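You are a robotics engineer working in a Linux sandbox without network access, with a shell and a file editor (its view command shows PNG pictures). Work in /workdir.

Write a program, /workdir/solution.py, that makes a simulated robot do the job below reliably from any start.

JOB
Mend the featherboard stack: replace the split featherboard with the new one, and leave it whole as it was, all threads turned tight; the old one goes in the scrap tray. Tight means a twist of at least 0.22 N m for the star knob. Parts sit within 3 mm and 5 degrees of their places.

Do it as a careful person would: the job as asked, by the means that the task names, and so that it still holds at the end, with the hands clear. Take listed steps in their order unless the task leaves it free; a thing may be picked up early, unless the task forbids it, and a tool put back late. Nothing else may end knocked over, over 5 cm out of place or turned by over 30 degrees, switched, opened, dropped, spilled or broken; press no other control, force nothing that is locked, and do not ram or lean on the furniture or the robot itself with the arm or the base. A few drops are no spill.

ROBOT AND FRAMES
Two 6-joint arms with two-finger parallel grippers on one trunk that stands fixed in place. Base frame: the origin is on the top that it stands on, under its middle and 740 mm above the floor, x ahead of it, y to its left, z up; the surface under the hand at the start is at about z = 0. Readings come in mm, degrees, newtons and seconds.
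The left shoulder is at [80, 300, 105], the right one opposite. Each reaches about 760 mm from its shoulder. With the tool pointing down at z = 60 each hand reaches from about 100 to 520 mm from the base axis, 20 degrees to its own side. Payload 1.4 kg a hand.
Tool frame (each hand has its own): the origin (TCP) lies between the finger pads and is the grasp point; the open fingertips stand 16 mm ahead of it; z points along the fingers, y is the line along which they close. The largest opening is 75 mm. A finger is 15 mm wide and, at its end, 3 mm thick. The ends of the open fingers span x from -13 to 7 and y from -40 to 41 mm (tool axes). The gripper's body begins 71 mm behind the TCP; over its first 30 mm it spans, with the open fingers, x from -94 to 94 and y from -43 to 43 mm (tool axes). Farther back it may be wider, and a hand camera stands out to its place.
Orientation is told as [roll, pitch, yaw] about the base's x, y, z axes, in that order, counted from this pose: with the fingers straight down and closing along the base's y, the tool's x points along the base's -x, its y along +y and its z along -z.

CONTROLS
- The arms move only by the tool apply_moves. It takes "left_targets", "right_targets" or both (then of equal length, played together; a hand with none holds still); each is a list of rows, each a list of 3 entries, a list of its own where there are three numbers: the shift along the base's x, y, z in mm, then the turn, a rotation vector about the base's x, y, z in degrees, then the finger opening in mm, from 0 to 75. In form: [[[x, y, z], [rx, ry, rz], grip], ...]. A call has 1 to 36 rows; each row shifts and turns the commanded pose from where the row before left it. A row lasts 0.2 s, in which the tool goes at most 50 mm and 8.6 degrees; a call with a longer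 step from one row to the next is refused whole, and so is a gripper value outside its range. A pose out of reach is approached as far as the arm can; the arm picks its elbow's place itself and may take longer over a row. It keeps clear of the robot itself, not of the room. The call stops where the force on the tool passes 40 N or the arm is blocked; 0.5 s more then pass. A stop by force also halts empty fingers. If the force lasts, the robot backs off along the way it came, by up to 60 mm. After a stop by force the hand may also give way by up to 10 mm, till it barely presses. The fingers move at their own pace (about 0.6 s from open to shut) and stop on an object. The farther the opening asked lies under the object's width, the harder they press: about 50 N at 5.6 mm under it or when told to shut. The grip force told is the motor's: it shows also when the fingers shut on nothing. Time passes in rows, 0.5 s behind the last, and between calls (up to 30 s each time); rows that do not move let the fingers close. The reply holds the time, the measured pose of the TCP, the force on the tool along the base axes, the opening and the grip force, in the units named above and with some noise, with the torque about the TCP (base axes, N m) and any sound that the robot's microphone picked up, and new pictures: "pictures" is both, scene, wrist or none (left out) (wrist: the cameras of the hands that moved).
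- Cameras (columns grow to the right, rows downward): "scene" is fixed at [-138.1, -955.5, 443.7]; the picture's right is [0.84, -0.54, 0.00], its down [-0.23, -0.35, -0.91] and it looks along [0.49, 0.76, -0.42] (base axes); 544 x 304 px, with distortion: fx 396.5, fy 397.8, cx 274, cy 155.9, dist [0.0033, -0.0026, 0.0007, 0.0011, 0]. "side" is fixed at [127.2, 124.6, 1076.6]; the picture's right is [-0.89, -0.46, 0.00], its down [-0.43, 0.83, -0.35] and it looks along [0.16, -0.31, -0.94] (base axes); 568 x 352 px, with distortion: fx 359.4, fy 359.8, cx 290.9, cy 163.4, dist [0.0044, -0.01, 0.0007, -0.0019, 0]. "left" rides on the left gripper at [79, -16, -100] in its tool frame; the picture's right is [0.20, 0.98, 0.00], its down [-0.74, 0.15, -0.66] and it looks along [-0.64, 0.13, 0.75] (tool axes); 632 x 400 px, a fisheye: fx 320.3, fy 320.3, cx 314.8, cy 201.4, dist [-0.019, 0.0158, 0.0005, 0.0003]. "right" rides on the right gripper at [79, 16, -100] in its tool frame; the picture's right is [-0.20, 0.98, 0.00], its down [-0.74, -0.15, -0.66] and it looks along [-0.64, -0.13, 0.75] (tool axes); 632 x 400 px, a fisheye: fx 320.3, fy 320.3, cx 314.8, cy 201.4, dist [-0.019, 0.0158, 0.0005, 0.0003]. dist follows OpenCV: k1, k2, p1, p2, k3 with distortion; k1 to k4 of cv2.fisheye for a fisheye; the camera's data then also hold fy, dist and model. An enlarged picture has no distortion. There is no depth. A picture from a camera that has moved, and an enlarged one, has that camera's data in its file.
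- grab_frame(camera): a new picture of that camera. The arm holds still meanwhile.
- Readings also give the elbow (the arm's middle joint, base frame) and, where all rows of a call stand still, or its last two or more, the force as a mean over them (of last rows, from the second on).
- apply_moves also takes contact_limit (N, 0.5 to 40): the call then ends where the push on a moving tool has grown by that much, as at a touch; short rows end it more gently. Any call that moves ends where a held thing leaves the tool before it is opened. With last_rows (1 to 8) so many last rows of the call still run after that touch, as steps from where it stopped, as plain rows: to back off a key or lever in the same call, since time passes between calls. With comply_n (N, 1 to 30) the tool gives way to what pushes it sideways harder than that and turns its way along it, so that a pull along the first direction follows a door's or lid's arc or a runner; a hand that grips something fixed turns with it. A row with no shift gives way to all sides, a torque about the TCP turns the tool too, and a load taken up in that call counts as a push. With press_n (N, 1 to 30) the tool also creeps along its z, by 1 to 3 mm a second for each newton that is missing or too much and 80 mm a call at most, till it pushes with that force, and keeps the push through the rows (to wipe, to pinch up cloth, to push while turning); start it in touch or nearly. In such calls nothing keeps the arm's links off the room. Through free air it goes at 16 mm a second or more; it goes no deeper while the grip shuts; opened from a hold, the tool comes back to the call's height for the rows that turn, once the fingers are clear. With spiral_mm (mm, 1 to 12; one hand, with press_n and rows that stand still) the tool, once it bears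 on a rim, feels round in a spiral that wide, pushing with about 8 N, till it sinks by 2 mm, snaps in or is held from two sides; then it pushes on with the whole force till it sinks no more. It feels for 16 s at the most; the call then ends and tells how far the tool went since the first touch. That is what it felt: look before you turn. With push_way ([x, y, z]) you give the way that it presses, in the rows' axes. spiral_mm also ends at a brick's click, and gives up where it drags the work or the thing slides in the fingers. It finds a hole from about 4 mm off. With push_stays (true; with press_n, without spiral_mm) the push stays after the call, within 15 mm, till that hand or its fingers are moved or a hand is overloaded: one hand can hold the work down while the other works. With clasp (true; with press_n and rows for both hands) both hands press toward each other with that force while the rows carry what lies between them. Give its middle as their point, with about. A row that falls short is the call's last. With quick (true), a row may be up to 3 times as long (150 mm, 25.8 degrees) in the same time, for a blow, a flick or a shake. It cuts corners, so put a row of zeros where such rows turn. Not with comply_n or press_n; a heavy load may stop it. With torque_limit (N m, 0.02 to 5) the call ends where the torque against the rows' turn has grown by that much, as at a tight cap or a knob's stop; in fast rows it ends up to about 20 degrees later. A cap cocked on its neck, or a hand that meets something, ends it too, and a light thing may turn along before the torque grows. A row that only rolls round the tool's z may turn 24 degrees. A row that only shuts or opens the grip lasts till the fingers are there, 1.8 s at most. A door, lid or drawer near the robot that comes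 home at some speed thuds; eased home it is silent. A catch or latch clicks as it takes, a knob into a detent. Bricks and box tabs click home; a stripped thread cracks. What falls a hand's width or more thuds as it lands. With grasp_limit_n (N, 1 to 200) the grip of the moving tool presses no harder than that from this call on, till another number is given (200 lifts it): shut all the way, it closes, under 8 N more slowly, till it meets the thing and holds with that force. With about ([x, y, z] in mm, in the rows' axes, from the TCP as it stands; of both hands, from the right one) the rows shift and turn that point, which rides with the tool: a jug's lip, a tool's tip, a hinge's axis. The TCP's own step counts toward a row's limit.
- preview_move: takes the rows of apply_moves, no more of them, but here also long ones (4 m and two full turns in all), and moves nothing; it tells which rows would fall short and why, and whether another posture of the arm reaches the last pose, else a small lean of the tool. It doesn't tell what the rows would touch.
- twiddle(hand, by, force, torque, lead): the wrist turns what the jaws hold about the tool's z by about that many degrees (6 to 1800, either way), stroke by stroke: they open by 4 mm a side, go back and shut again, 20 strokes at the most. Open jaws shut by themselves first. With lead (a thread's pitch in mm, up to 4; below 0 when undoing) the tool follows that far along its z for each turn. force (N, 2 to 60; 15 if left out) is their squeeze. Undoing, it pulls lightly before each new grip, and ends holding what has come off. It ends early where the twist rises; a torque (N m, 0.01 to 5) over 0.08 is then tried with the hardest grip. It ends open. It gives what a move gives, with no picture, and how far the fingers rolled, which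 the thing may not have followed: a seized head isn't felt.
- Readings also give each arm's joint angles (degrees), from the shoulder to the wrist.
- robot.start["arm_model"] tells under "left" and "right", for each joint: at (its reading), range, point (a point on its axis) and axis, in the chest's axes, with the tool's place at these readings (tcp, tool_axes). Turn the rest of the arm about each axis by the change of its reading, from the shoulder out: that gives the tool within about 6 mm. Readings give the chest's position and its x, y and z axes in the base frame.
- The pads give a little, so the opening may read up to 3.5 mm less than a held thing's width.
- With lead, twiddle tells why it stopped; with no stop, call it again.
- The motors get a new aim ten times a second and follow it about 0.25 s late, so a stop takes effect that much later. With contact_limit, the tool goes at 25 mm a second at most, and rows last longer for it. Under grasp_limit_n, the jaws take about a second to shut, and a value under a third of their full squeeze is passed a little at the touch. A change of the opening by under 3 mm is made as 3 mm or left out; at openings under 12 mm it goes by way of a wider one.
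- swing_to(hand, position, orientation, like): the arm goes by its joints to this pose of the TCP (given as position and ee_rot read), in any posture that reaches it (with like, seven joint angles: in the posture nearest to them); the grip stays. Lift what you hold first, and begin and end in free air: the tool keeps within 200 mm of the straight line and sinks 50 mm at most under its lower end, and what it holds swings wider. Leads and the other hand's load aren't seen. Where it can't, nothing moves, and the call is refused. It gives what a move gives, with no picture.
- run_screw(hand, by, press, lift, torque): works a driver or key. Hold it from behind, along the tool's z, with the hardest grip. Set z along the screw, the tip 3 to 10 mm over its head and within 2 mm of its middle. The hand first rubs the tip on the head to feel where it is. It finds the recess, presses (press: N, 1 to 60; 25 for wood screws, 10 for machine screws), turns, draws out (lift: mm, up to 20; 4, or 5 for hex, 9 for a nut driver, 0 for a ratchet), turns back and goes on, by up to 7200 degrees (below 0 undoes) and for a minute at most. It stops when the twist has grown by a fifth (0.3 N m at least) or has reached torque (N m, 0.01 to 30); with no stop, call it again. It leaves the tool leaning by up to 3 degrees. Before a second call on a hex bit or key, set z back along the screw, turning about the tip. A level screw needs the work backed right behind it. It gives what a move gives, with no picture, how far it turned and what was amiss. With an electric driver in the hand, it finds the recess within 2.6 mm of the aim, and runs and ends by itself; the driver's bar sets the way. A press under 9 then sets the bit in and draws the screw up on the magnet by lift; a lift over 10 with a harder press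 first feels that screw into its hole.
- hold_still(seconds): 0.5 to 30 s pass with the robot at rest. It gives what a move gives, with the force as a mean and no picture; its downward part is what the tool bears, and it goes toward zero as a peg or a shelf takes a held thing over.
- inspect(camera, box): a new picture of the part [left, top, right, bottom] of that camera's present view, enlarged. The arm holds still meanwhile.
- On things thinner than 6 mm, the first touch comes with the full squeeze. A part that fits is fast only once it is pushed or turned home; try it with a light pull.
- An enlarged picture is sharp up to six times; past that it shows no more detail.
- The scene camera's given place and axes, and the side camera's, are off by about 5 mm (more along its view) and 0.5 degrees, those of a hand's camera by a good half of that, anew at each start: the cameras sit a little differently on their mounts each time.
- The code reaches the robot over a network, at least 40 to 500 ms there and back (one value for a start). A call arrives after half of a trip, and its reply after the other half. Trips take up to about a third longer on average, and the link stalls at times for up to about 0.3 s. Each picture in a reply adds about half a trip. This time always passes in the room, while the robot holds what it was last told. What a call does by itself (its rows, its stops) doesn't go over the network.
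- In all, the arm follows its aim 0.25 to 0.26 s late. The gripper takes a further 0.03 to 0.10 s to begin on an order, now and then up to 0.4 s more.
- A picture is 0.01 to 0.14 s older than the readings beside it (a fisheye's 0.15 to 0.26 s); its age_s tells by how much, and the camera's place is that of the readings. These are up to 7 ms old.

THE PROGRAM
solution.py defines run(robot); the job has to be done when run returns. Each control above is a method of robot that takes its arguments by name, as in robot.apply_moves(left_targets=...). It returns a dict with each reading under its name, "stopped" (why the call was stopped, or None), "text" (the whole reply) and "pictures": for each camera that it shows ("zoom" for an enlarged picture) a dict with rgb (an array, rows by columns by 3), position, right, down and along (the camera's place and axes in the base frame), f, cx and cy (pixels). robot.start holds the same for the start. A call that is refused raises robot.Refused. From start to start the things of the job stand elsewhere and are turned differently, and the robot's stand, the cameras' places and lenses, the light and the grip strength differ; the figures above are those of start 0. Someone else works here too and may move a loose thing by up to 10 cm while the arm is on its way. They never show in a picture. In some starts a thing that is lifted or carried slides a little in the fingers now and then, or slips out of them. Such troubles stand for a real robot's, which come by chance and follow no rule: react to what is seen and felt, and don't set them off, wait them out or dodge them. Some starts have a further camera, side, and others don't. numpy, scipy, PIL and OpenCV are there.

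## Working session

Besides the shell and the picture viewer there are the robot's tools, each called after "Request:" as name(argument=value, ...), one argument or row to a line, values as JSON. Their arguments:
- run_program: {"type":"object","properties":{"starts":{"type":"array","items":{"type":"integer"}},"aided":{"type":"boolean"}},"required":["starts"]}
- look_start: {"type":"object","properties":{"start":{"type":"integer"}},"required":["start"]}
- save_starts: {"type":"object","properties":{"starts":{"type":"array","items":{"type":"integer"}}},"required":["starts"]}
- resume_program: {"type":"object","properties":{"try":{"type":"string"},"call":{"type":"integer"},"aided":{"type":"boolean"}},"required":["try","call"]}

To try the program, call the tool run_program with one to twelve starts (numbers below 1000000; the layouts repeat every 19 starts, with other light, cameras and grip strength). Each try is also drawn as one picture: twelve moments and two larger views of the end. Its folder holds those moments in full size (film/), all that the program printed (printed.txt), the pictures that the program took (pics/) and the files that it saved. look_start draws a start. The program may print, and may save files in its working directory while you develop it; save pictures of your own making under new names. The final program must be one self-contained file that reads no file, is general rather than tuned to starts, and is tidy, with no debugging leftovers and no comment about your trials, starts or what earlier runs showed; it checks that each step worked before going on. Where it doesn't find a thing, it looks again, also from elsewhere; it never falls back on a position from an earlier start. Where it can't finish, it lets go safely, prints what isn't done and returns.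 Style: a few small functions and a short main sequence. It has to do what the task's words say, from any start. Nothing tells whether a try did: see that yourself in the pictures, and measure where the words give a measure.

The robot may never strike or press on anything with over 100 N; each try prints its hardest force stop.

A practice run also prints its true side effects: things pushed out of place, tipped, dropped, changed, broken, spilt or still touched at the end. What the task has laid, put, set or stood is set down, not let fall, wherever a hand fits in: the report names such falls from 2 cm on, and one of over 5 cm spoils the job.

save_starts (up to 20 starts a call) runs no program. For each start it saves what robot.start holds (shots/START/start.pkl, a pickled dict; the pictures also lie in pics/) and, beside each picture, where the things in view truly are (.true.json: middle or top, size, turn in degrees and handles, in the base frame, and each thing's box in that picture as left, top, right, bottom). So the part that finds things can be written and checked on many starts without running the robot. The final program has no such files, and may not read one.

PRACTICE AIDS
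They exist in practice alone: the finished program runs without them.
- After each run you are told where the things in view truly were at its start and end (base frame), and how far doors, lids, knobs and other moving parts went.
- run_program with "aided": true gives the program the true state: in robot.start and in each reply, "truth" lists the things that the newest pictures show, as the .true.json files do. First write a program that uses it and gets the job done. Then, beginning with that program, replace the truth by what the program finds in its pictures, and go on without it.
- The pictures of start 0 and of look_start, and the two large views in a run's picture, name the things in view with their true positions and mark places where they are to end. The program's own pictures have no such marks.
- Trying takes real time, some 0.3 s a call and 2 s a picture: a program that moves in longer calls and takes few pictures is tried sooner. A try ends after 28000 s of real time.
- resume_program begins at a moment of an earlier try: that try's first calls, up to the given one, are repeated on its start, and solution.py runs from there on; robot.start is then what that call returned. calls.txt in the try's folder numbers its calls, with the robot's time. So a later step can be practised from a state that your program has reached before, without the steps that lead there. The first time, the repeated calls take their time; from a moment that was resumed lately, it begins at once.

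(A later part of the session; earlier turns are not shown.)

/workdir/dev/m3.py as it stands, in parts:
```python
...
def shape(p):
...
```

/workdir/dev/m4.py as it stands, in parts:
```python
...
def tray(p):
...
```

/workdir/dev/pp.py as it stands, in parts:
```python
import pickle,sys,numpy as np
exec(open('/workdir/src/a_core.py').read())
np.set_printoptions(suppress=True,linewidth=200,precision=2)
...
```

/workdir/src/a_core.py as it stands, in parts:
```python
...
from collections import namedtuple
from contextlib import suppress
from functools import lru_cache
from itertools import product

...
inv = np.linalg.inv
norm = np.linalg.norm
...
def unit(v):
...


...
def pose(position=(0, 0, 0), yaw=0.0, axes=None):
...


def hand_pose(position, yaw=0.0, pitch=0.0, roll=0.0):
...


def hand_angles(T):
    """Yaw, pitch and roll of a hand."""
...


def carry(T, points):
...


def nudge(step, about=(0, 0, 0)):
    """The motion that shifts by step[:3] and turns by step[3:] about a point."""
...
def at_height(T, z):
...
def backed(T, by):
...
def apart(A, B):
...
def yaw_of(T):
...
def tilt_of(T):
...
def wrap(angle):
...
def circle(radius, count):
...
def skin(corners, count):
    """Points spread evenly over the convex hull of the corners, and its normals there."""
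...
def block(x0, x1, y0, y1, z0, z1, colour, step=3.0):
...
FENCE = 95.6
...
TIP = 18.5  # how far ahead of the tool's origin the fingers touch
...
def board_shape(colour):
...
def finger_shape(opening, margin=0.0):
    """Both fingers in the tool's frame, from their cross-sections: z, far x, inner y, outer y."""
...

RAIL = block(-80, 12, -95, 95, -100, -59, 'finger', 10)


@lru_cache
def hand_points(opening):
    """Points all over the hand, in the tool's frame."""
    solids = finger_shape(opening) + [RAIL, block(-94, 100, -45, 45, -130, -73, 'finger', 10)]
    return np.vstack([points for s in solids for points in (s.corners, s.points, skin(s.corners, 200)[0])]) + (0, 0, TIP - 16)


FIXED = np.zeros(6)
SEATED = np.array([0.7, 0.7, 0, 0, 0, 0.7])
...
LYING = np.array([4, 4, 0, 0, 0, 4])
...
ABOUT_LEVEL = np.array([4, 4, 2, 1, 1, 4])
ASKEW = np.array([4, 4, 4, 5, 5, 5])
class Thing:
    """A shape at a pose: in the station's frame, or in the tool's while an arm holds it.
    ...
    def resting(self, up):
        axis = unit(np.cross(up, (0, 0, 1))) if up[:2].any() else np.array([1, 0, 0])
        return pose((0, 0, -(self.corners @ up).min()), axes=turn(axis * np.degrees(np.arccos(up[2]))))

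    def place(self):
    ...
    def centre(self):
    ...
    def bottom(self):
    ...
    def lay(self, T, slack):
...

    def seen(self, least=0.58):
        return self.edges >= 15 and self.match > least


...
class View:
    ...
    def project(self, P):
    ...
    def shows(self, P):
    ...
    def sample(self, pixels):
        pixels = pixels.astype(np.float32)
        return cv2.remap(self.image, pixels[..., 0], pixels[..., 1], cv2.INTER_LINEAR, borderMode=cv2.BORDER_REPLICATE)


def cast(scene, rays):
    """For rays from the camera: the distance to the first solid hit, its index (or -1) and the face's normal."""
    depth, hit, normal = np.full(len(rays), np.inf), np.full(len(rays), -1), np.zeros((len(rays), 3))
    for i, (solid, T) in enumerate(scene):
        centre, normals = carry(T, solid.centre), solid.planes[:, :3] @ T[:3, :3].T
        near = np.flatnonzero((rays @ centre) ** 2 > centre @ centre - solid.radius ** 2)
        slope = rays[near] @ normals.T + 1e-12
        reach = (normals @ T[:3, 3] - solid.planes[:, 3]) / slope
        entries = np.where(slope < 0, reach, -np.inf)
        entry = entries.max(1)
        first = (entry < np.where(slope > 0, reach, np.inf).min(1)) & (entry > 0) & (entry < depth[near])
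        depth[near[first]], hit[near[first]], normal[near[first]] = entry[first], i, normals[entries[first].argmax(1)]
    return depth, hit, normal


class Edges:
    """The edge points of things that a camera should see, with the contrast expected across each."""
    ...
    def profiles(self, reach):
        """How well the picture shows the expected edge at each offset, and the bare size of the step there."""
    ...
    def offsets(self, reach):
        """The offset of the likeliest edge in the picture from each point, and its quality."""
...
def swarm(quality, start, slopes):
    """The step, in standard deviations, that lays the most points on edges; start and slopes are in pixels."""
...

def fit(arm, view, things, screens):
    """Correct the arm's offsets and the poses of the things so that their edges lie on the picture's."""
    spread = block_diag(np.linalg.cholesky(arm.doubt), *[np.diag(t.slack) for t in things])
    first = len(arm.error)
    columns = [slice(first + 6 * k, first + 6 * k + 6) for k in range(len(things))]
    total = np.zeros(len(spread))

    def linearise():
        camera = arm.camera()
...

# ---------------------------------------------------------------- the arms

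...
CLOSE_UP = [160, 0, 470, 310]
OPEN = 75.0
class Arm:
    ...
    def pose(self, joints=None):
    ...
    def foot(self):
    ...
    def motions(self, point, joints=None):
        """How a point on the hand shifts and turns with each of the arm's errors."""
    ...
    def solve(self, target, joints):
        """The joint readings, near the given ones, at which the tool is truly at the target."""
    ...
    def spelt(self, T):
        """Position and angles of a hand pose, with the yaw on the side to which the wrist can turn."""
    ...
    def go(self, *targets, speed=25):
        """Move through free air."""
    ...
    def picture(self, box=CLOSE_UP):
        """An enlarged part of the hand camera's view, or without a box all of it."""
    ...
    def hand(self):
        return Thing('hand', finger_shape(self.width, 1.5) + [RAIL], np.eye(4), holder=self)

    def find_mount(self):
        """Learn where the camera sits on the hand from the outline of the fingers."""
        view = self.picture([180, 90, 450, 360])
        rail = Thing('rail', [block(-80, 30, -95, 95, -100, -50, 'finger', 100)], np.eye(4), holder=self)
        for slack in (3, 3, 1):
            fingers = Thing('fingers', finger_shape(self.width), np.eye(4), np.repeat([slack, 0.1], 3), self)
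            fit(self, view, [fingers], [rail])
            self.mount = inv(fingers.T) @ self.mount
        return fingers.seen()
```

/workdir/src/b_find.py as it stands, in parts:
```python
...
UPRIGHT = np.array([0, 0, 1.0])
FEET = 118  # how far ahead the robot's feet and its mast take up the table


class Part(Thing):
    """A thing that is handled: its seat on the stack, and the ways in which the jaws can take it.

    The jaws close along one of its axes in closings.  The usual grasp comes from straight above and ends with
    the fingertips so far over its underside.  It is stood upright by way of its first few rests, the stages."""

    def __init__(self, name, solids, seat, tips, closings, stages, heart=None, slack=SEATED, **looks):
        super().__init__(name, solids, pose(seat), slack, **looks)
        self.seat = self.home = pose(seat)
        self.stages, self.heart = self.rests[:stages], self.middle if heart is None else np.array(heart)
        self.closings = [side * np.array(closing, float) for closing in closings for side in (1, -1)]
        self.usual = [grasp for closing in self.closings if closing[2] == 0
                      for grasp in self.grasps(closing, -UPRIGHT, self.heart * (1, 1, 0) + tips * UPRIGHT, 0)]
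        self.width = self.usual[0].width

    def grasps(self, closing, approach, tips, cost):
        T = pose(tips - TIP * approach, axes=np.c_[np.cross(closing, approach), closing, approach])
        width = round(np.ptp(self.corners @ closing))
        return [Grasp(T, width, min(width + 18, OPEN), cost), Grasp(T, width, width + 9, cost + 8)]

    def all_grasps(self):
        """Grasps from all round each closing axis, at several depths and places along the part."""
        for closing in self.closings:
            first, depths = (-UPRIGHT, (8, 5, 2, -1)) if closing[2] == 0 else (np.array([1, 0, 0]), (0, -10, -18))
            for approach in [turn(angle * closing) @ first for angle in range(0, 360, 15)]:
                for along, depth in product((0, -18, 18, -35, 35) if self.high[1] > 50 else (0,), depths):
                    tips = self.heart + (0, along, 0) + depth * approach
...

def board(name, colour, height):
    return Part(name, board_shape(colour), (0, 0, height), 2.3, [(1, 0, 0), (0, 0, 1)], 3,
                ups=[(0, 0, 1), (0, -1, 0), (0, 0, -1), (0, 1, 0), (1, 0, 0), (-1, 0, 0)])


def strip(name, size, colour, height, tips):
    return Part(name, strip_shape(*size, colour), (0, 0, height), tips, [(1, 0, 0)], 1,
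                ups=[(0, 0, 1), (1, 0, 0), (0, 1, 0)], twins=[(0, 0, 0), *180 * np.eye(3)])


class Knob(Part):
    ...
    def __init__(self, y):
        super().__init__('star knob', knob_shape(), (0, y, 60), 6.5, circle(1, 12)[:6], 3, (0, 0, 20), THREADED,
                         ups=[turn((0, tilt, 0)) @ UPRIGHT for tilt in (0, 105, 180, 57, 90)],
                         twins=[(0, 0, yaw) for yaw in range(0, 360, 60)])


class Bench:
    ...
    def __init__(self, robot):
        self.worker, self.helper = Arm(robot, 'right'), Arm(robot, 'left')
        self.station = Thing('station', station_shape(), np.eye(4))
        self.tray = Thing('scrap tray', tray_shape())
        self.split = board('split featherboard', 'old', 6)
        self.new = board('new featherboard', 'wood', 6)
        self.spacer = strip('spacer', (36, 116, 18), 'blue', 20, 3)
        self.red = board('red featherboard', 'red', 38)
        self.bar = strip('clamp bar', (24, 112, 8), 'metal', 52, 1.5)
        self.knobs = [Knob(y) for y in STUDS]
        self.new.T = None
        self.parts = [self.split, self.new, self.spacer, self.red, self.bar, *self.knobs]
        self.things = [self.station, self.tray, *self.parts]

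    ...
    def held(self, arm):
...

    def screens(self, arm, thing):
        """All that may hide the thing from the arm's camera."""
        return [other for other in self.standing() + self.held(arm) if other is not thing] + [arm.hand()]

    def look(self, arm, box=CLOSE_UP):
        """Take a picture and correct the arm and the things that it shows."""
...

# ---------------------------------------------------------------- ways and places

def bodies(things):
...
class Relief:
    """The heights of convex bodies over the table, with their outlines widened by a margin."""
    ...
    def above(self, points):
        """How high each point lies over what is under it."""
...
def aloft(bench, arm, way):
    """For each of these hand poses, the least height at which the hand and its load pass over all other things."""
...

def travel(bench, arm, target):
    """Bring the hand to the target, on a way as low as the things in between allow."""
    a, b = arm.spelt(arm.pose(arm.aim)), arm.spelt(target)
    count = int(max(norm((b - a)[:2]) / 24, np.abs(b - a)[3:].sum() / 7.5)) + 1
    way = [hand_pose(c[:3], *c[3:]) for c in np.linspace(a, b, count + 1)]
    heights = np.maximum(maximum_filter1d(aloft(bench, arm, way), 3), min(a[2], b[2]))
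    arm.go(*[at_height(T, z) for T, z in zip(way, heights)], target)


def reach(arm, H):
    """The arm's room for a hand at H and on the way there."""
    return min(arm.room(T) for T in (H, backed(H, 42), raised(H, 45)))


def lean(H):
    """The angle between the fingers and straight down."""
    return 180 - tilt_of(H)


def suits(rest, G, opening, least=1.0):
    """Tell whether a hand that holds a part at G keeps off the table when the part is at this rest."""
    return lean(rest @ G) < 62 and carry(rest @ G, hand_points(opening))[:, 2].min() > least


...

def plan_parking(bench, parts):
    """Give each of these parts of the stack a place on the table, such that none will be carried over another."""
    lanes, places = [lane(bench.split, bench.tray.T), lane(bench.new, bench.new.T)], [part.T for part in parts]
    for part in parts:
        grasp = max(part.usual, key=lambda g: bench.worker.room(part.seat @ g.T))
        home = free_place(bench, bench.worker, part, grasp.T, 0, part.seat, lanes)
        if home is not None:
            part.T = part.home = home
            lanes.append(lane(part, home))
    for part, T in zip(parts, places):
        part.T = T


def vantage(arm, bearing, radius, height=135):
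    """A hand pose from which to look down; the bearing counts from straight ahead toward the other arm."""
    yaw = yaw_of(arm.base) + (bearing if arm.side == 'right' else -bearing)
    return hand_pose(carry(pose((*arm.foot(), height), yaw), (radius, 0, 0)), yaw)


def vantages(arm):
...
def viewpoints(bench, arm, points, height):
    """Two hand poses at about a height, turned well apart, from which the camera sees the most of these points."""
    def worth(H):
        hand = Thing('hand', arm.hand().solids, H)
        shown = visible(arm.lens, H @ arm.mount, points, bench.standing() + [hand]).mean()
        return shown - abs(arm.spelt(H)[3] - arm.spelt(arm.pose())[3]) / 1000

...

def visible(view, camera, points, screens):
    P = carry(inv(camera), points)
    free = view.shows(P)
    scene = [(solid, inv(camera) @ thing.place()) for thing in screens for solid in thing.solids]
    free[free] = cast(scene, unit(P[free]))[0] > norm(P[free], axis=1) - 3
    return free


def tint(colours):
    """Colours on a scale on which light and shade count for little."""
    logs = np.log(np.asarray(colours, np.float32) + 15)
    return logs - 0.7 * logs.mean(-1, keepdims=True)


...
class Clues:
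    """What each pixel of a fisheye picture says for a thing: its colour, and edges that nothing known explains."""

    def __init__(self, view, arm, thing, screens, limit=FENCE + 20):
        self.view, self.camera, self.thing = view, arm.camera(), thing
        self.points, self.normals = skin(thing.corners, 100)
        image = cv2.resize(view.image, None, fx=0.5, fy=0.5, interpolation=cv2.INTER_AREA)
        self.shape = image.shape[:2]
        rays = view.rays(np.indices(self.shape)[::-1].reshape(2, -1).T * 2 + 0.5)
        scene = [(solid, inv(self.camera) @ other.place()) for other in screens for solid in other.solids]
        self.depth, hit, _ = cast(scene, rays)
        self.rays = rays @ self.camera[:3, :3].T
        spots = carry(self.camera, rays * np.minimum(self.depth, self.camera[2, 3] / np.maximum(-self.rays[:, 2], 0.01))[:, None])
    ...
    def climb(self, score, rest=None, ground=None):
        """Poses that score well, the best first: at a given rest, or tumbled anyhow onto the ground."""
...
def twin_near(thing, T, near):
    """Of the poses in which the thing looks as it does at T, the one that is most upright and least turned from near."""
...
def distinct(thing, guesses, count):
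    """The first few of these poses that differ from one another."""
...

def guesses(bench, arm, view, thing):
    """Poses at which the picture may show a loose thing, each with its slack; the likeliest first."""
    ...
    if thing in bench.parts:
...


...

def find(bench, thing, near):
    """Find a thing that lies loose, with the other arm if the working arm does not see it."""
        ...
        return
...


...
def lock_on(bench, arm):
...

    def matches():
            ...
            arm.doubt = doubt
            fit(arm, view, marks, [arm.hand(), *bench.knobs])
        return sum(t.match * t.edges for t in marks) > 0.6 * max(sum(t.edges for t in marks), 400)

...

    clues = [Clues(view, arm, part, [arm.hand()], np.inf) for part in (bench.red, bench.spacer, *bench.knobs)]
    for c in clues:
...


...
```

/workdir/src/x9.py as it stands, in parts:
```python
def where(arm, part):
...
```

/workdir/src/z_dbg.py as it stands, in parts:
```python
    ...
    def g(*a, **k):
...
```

```bash
cd /workdir; cp -r src src_old5; python3 - <<'EOF'
import re
p='src/a_core.py'; s=open(p).read()
def rep(a,b):
    global s
    assert s.count(a)==1,(s.count(a),a)
    s=s.replace(a,b)
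rep("from contextlib import suppress\n","from contextlib import suppress\nfrom copy import copy\n")
rep('''RAIL = block(-80, 12, -95, 95, -100, -59, 'finger', 10)


@lru_cache
def hand_points(opening):
    """Points all over the hand, in the tool's frame."""
    solids = finger_shape(opening) + [RAIL, block(-94, 100, -45, 45, -130, -73, 'finger', 10)]
    return np.vstack([points for s in solids for points in (s.corners, s.points, skin(s.corners, 200)[0])]) + (0, 0, TIP - 16)
''','''PALM = block(-80, 12, -95, 95, -100, -59, 'finger', 10)  # what the gripper's body may hide from its camera


@lru_cache
def hand_points(opening):
    """Points all over the hand, in the tool's frame: the fingers and their heels, the body, the wrist and the camera."""
    heels = [(-94, 7, side * (opening / 2 + 2), side * (opening / 2 + 26), -72, -51.5) for side in (-1, 1)]
    rest = [(-50, 25, -45, 45, -100, -60), (-35, 35, -35, 35, -200, -100), (25, 100, -38, 38, -125, -90)]
    solids = finger_shape(opening) + [block(*sides, 'finger', 8) for sides in heels + rest]
    return np.vstack([points for s in solids for points in (s.corners, s.points, skin(s.corners, 150)[0])]) + (0, 0, TIP - 16)
''')
rep("finger_shape(self.width, 1.5) + [RAIL]","finger_shape(self.width, 1.5) + [PALM]")
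rep("if up[:2].any() else","if up[:2].round(6).any() else")
rep('''    def seen(self, least=0.58):
        return self.edges >= 15 and self.match > least
''','''    def loose(self):
        return self.holder is None and self.slack[0] > 2

    def seen(self):
        return self.edges >= 15 and self.match > 0.58

    def frozen(self):
        still = copy(self)
        still.lay(self.place(), FIXED)
        return still
''')
rep('''        pixels = pixels.astype(np.float32)
        return cv2.remap(self.image, pixels[..., 0], pixels[..., 1], cv2.INTER_LINEAR, borderMode=cv2.BORDER_REPLICATE)
''','''        if len(pixels) == 0:
            return np.zeros((*pixels.shape[:-1], 3))
        return cv2.remap(self.image, pixels.astype(np.float32), None, cv2.INTER_LINEAR, borderMode=cv2.BORDER_REPLICATE)
''')
rep('''def cast(scene, rays):''','''Shot = namedtuple('Shot', 'arm view screens')  # a picture, the arm that took it, and what may hide things in it


def cast(scene, rays):''')
a=s.index("def fit(arm, view, things, screens):"); b=s.index("# ---------------------------------------------------------------- the arms")
s=s[:a]+'''def linearise(shot, things):
    """The things' edges in a shot, and how they shift with the arm's errors and with the things' poses."""
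    arm, camera = shot.arm, shot.arm.camera()
    edges = Edges(shot.view, camera, things, shot.screens)
    standing = np.array([thing.holder is None for thing in things])[edges.owner, None]
    by_arm = -edges.slopes(inv(camera), np.zeros(3)) @ arm.motions(camera[:3, 3]) * standing
    by_things = np.zeros((len(edges.P), len(things), 6))
    for k, thing in enumerate(things):
        mine = edges.owner == k
        if thing.slack.any() and mine.any():
            by_things[mine, k] = edges.slopes(inv(arm.mount if thing.holder else camera), carry(inv(camera), thing.centre()))[mine]
    return edges, by_arm, by_things.reshape(-1, 6 * len(things))


def fit(shots, things):
    """Correct the arm's errors in each shot, and the poses of the things, so that their edges lie on the pictures'."""
    spread = block_diag(*[np.linalg.cholesky(shot.arm.doubt) for shot in shots], *[np.diag(t.slack) for t in things])
    first, total = 9 * len(shots), np.zeros(len(spread))
    errors = [slice(k, k + 9) for k in range(0, first, 9)]
    poses = [slice(k, k + 6) for k in range(first, len(total), 6)]

    def gather(measure):
        edges, by_arm, by_things = zip(*[linearise(shot, things) for shot in shots])
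        columns = zip(*[(e.owner, e.crease, *measure(e)) for e in edges])
        return np.c_[block_diag(*by_arm), np.vstack(by_things)] @ spread, *map(np.concatenate, columns)

    def advance(step):
        total[:] += step
        step = spread @ step
        for shot, part in zip(shots, errors):
            shot.arm.error = shot.arm.error + step[part]
        for thing, part in zip(things, poses):
            thing.T = nudge(step[part], carry(thing.T, thing.middle)) @ thing.T

    slopes, owner, crease, quality, _ = gather(lambda edges: edges.profiles(45))
    firm = np.array([t.holder is None and t.slack.max() <= 1 for t in things])[owner]
    step = np.zeros(len(total))
    for mine, part in [(firm, slice(0, first))] + [(owner == k, part) for k, part in enumerate(poses)]:
        if mine.sum() > 15 and slopes[mine, part].any():
            step[part] = swarm((quality * np.where(crease, 0.3, 1)[:, None])[mine], slopes[mine] @ step, slopes[mine, part])
    advance(step)

    for reach in (7, 4, 3):
        slopes, owner, crease, offset, quality = gather(lambda edges: edges.offsets(reach))
        step = np.zeros(len(total))
        for _ in range(6):
            miss = offset - slopes @ step
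            weight = 0.4 * quality * np.where(crease, 0.3, 1) / (1 + (4 * miss / reach) ** 2) ** 2
            information = slopes.T @ (slopes * weight[:, None]) + np.eye(len(total))
            step = np.linalg.solve(information, slopes.T @ (weight * offset) - total)
        advance(step)
    for shot, part in zip(shots, errors):
        shot.arm.doubt = (spread @ inv(information) @ spread.T)[part, part]
    good = (quality > 0.35) & (np.abs(miss) < 1.6)
    for k, thing in enumerate(things):
        mine = (owner == k) & ~crease
        thing.edges, thing.match = mine.sum(), good[mine].sum() / max(mine.sum(), 1)


'''+s[b:]
rep("fit(self, view, [fingers], [rail])","fit([Shot(self, view, [palm])], [fingers])")
rep("rail = Thing('rail', [","palm = Thing('palm', [")
open(p,'w').write(s)
EOF
python3 -c "
import scipy, numpy as np, sys; print(scipy.__version__, np.__version__, sys.version)
from scipy.linalg import block_diag
print(block_diag(np.zeros((0,9)),np.ones((2,9))).shape, block_diag(np.zeros((0,9))).shape)"; grep -n "FORCED\|> find\|< find\|identify" runs/026_start37/dbg.txt | sed -n 1,5p | cut -c1-200
```

```text
1.16.1 2.3.5 3.13.15 (main, Aug  5 2026, 12:25:43) [GCC 15.3.0]
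(2, 18) (0, 9)
6:> find scrap tray  c11 t17.6
8:  identify scrap tray 2 False 0.00/0 None   TRUE (-5 -290 16 yaw 0 tilt 0)
10:  identify scrap tray 3 True 0.84/90 (-6.5 -290.3 0.0 -0.0 -0.0 -0.7)   
11:< find (-6.5 -290.3 0.0 -0.0 -0.0 -0.7) mid (-6.5 -290.3 15.6) tilt 0 TRUE (-5 -290 16 yaw 0 tilt 0) c15
12:> find new featherboard  c15 t27.3
```

```bash
cd /workdir; python3 - <<'EOF'
p='src/b_find.py'; s=open(p).read()
def rep(a,b):
    global s
    assert s.count(a)==1,(s.count(a),a)
    s=s.replace(a,b)
def between(a,b,new):
    global s
    i=s.index(a); j=s.index(b,i)
    s=s[:i]+new+s[j:]

between('class Part(Thing):','    def grasps(self','''class Part(Thing):
    """A thing that is handled: its seat on the stack, and the ways in which the jaws can take it.

    The jaws close along one of its axes in closings.  The usual grasp comes from straight above and ends with
    the fingertips so far over its underside.  It is stood upright by way of its first few rests, the stages."""

    def __init__(self, name, solids, seat, tips, closings, stages, heart=None, slack=SEATED, **looks):
        super().__init__(name, solids, pose(seat), slack, **looks)
        self.seat = self.home = pose(seat)
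        self.stages, self.heart = self.rests[:stages], self.middle if heart is None else np.array(heart)
        self.closings = [side * np.array(closing, float) for closing in closings for side in (1, -1)]
        self.usual = self.straight(-UPRIGHT, tips)
        self.width = self.usual[0].width

    def straight(self, approach, height):
        return [grasp for closing in self.closings if closing[2] == 0
                for grasp in self.grasps(closing, approach, self.heart * (1, 1, 0) + height * UPRIGHT, 0)]

''')
between('def board(name','def strip(name','''class Board(Part):
    """A featherboard; one that is to be scrapped may as well be carried upside down."""

    def __init__(self, name, colour, height, scrap=False):
        ups = [(0, 0, 1), (0, 0, -1), (0, -1, 0)] if scrap else [(0, 0, 1), (0, -1, 0), (0, 0, -1)]
        super().__init__(name, board_shape(colour), (0, 0, height), 2.3, [(1, 0, 0), (0, 0, 1)], 3,
                         ups=ups + [(0, 1, 0), (1, 0, 0), (-1, 0, 0)])
        if scrap:
            self.usual += self.straight(UPRIGHT, 14 - 2.3)

    def texture(self, shot):
        """The stripes in the picture must run the way that the feathers do."""
        T = inv(shot.arm.camera()) @ self.place()
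        spots = np.array(list(product(range(16, 35, 3), range(-40, 41), [14 * (inv(T)[2, 3] > 7)])))
        spots = spots[visible(shot, carry(self.place(), spots))]
        a, b, c, d = shot.view.sample(np.array([shot.view.project(carry(T, spots + (x, y, 0)))
                                                for x in (-0.6, 0.6) for y in (-0.42, 0.42)]))
        along, across = np.abs(a - d).sum(), np.abs(b - c).sum()
        return (across - along) / (across + along + 500)


''')
rep("6.5, circle(1, 12)[:6], 3, (0, 0, 20)","6.5, circle(1, 12)[:6], 4, (0, 0, 20)")
rep("(0, 105, 180, 57, 90)","(0, 57, 105, 180, 90)")
rep("board('split featherboard', 'old', 6)","Board('split featherboard', 'old', 6, scrap=True)")
rep("board('new featherboard'","Board('new featherboard'")
rep("board('red featherboard'","Board('red featherboard'")
between('    def screens(self, arm, thing):','# ---------------------------------------------------------------- ways and places','''    def look(self, arm, box=CLOSE_UP, subject=None):
        """Take a picture, correct the arm and the things that it shows, and keep it as a shot of the subject."""
        view = arm.picture(box)
        things = self.standing() + self.held(arm)
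        before = [thing.T for thing in things]
        fit([Shot(arm, view, [arm.hand()])], things)
        for thing, T in zip(things, before):
            if not thing.seen():
                thing.T = T
            if thing.edges >= 30:
                thing.missed = thing.match < 0.42
        return Shot(copy(arm), view, [thing.frozen() for thing in things + [arm.hand()] if thing is not subject])


''')
between('def travel(bench','def reach(arm','''def travel(bench, arm, *targets):
    """Bring the hand through the targets, on a way as low as the things in between allow."""
    stops = [arm.spelt(T) for T in (arm.pose(arm.aim), *targets)]
    way = [hand_pose(c[:3], *c[3:]) for a, b in zip(stops, stops[1:])
           for c in np.linspace(a, b, int(max(norm((b - a)[:2]) / 24, np.abs(b - a)[3:].sum() / 7.5)) + 2)]
    heights = np.maximum(maximum_filter1d(aloft(bench, arm, way), 3), min(stops[0][2], stops[-1][2]))
    arm.go(*[at_height(T, z) for T, z in zip(way, heights)], targets[-1])


def route(part, A, B):
    """The poses by way of which a part goes from A to B; it leaves and enters the stack on the side away from the fence."""
    if (apart(A, part.seat) < 20) == (apart(B, part.seat) < 20):
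        return [A, B]
    return [A, pose((-part.high[0] - 22, 0, 0)) @ min(A, B, key=lambda T: apart(T, part.seat)), B]


def bring(bench, arm, part, T):
    travel(bench, arm, *[P @ inv(part.T) for P in route(part, part.place(), T)[1:]])


''')
between('def suits(rest','def plan_parking','''def suits(rest, G, opening, spare=0):
    """Tell whether a hand that holds a part at G can set it down at this rest."""
    return lean(rest @ G) < MOST_LEAN + 2 * spare and carry(rest @ G, hand_points(opening))[:, 2].min() > 1 - spare


def grasps_toward(part, rest):
    """The grasps in which the part can be set down at this rest."""
    return [g._replace(cost=g.cost + strain(rest @ g.T)) for g in part.all_grasps() if suits(rest, g.T, g.opening)]


def usual_at(part, T):
    return [grasp for grasp in part.usual if lean(T @ grasp.T) < 15]


def best_grasp(bench, arm, part, grasps):
    """Of these grasps the one that is most upright, easiest on the joints and clearest of other things; or None."""
    grounds = [Relief(bodies(bench.standing(part)), margin) for margin in (1, 3, 5, 8)]
    best, least = None, np.inf
    for cost, grasp in sorted(((g.cost + strain(part.T @ g.T), g) for g in grasps), key=lambda entry: entry[0]):
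        H = part.T @ grasp.T
        if cost < least and lean(H) < MOST_LEAN:
            hand = np.vstack([carry(backed(H, by), hand_points(grasp.opening)) for by in (0, 20, 42)])
            tight = sum(ground.above(hand).min() < 0.5 for ground in grounds)
            room = reach(arm, H) if tight < len(grounds) and cost + 12 * tight < least else 0
            cost += 12 * tight + max(15 - room, 0)
            if room > 2 and cost < least:
                best, least = grasp, cost
    return best


def lanes(part, T):
    """The stretches of table over which the part is carried between the stack and a pose."""
    prints = [carry(pose(P[:3, 3] * (1, 1, 0), yaw_of(P)), part.corners) for P in route(part, part.seat, T)]
    return [np.vstack(pair) for pair in zip(prints, prints[1:])]


def free_place(bench, arm, part, G, stage, near, barred=()):
    """The nearest pose at which the arm can put down the part, held at G, for the working arm to go on with it."""
    rest, others, arms = part.stages[stage], bodies(bench.standing(part)), (arm, bench.worker)
    ground = Relief(others + [block(-25, FENCE, -90, 90, 0, 9, 'table').corners], 26)
    ways, close = Relief(barred, 8), Relief(others, 6)
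    onward = usual_at(part, rest) or sorted((g for g in grasps_toward(part, part.stages[stage - 1]) if suits(rest, g.T, g.opening)),
                                            key=lambda g: g.cost + strain(rest @ g.T))[:8]
    spots = np.array(list(product(range(-200, 61, 10), range(-400, 401, 10), [0])))
    spots = spots[(ground.above(spots) > -1) & (ways.above(spots) > -1) & (carry(inv(arm.base), spots)[:, 0] > 185)
                  & np.all([norm(spots[:, :2] - a.foot(), axis=1) < 400 for a in arms], axis=0)]
    yaws, feet, unreachable = np.arange(0, 360, 30), [a.foot() for a in arms], set()
    turns = np.abs(wrap(yaws + hand_angles(rest @ G)[0] - hand_angles(part.place() @ G)[0]))
    for k in np.argsort(norm(spots[:, :2] - near[:2, 3], axis=1)[:, None] + turns / 2, axis=None):
        spot, yaw = spots[k // len(yaws)], yaws[k % len(yaws)]
        posture = tuple((np.hypot(x, y) // 25, (np.degrees(np.arctan2(y, x)) - yaw) // 20) for x, y in spot[:2] - feet)
        T = pose(spot, yaw) @ rest
        if (posture not in unreachable and min(relief.above(carry(T, part.points)).min() for relief in (ground, ways)) > -1
                and close.above(carry(T @ G, hand_points(min(part.width + 18, OPEN)))).min() > -4):
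            if reach(arm, T @ G) > 6 and any(reach(bench.worker, T @ g.T) > 6 for g in onward):
                return T
            unreachable.add(posture)
    return None


''')
rep('''    return 180 - tilt_of(H)
''','''    return 180 - tilt_of(H)


def strain(H):
    return (lean(H) / 9) ** 2
''')
rep("FEET = 118","MOST_LEAN = 57\nFEET = 118")
between('def plan_parking','def vantage(arm','''def plan_parking(bench, parts):
    """Give each of these parts of the stack a place on the table, such that none will be carried over another."""
    barred, places = lanes(bench.split, bench.tray.T) + lanes(bench.new, bench.new.T), [part.T for part in parts]
    for part in parts:
        grasp = max(part.usual, key=lambda g: bench.worker.room(part.seat @ g.T))
        home = free_place(bench, bench.worker, part, grasp.T, 0, part.seat, barred)
        if home is not None:
            part.T = part.home = home
            barred += lanes(part, home)
    for part, T in zip(parts, places):
        part.T = T


''')
rep('''        hand = Thing('hand', arm.hand().solids, H)
        shown = visible(arm.lens, H @ arm.mount, points, bench.standing() + [hand]).mean()
''','''        hand = Thing('hand', arm.hand().solids, H)
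        shown = visible(Shot(arm, arm.lens, bench.standing() + [hand]), points, H @ arm.mount).mean()
''')
between('def visible(view','def tint(','''def visible(shot, points, camera=None):
    """Which of these points the shot shows, or would show with the camera at another pose."""
    back = inv(shot.arm.camera() if camera is None else camera)
    P = carry(back, points)
    free = shot.view.shows(P)
    scene = [(solid, back @ thing.place()) for thing in shot.screens for solid in thing.solids]
    free[free] = cast(scene, unit(P[free]))[0] > norm(P[free], axis=1) - 3
    return free


''')
rep('''    def __init__(self, view, arm, thing, screens, limit=FENCE + 20):
''','''    def __init__(self, shot, thing, limit=FENCE + 20):
        arm, view, screens = shot
''')
between('def guesses(bench','def find(bench','''def guesses(bench, shots, thing):
    """Poses at which the shots may show a loose thing, each with its slack; the likeliest first."""
    def score(R, t):
        return sum(c.score(R, t) for c in clues) / len(clues)

    clues = [Clues(shot, thing) for shot in shots]
    richest = max(clues, key=lambda c: c.seeds.sum())
    found = [(*guess, ABOUT_LEVEL) for rest in thing.rests for guess in distinct(thing, richest.climb(score, rest), 2)]
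    if thing in bench.parts:
        ground = Relief([corners for corners in bodies(bench.standing(thing)) if np.ptp(corners[:, 0]) > 10])
        found += [(*guess, ASKEW) for guess in distinct(thing, richest.climb(score, ground=ground), 5)]
    found = sorted((guess for guess in found if guess[1][0, 3] < FENCE), key=lambda guess: -guess[0])
    return [(T, slack) for score, T, slack in found if score > 0.5 * found[0][0]]


def come_to_rest(bench, thing):
    """Lay a loose thing flat if it nearly lies so; else tell how much it speaks against its pose that it should fall."""
    others = bodies(bench.standing(thing))
    ground, points = Relief(others), carry(thing.T, thing.points)
    rest, T = max(product(thing.rests, thing.T @ np.array(thing.twins)), key=lambda pair: pair[0][2, :3] @ pair[1][2, :3])
    lean = np.degrees(np.cross(T[:3, :3] @ rest[2, :3], UPRIGHT))
    flat = at_height(nudge(np.r_[0, 0, 0, lean], thing.centre()) @ T, rest[2, 3])
    if norm(carry(flat - T, thing.corners), axis=1).max() < 5 and ground.above(carry(flat, thing.points)).min() > -1.5:
        thing.lay(flat, LYING)
        return 0
    thing.lay(thing.T, ABOUT_LEVEL)
    beside = Relief(others, 3).above(points)
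    sunk_or_floating = thing.bottom() < -4 or ground.above(points).min() > 3
    unpropped = np.maximum(beside, beside - points[:, 2] + 4).min() > 3
    return 0.05 + 0.15 * sunk_or_floating + 0.15 * unpropped


def identify(bench, shots, thing, tries):
    """Fit the thing to the shots from each of these poses and slacks; keep the best fit if it is a sure one."""
    best, most = (0.0, 0, thing.T, thing.slack), 0.52
    for thing.T, thing.slack in tries:
        for _ in range(2):
            trial = [shot._replace(arm=copy(shot.arm)) for shot in shots]
            fit(trial, [thing])
        if thing.match > 0.6 and thing.edges > min(thing.size / 2, 60):
            whole = thing.holder or any(visible(shot, carry(thing.T, thing.corners)).mean() > 0.6 for shot in trial)
            merit = thing.match + 0.3 * np.mean([thing.texture(shot) for shot in trial])
            merit -= come_to_rest(bench, thing) if thing.loose() else 0
            if whole and merit > most:
                best, most = (thing.match, thing.edges, thing.T, thing.slack), merit
    thing.match, thing.edges, thing.T, thing.slack = best
    return thing.seen()


def look_for(bench, arm, thing, places, tries):
    """Take shots from these places, and identify the thing in them; give the likeliest poses even if none is sure."""
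    shots, thing.T = [], None
    for place in places:
        travel(bench, arm, place)
        shots.append(bench.look(arm, None))
    tries = tries + guesses(bench, shots, thing)
    if identify(bench, shots, thing, tries) and thing in bench.parts:
        turned = [thing.T @ nudge(np.r_[0, 0, 0, half_turn], thing.middle) for half_turn in 180 * np.eye(4, 3)]
        identify(bench, shots, thing, [(T, ASKEW) for T in turned])
    return tries if thing.T is None else [(thing.T, ASKEW)]


def search(bench, arm, thing, near):
    """Look for a thing from one place after another, first round a pose, and from two sides at what may be it."""
    thing.lay(None, LYING)
    around = at_height(near, 15)[:3, 3] + circle(60, 12)
    for place in viewpoints(bench, arm, around, 140) + sorted(vantages(arm), key=lambda place: apart(place, near)):
        for T, slack in look_for(bench, arm, thing, [place], [])[:1]:
            thing.T, corners = None, carry(T, thing.corners)
            closer = viewpoints(bench, arm, corners, max(corners[:, 2].max() + 65, 0.7 * thing.size))
            look_for(bench, arm, thing, closer or [place], [(T, slack)])
            if thing.T is not None:
                thing.T = twin_near(thing, thing.T, near)
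                return True
    return False


''')
rep("fit(arm, view, marks, [arm.hand(), *bench.knobs])","fit([Shot(arm, view, [arm.hand(), *bench.knobs])], marks)")
rep("Clues(view, arm, part, [arm.hand()], np.inf)","Clues(Shot(arm, view, [arm.hand()]), part, np.inf)")
open(p,'w').write(s)

p='src/a_core.py'; s=open(p).read()
rep('''    def frozen(self):''','''    def texture(self, shot):
        """From -1 to 1, how far the pattern on the thing bears its pose out."""
        return 0.0

    def frozen(self):''')
rep("        if len(pixels) == 0:\n","        if pixels.size == 0:\n")
open(p,'w').write(s)
EOF
grep -n "carry(flat - T" src/b_find.py
```

```text
437:    if norm(carry(flat - T, thing.corners), axis=1).max() < 5 and ground.above(carry(flat, thing.points)).min() > -1.5:
```

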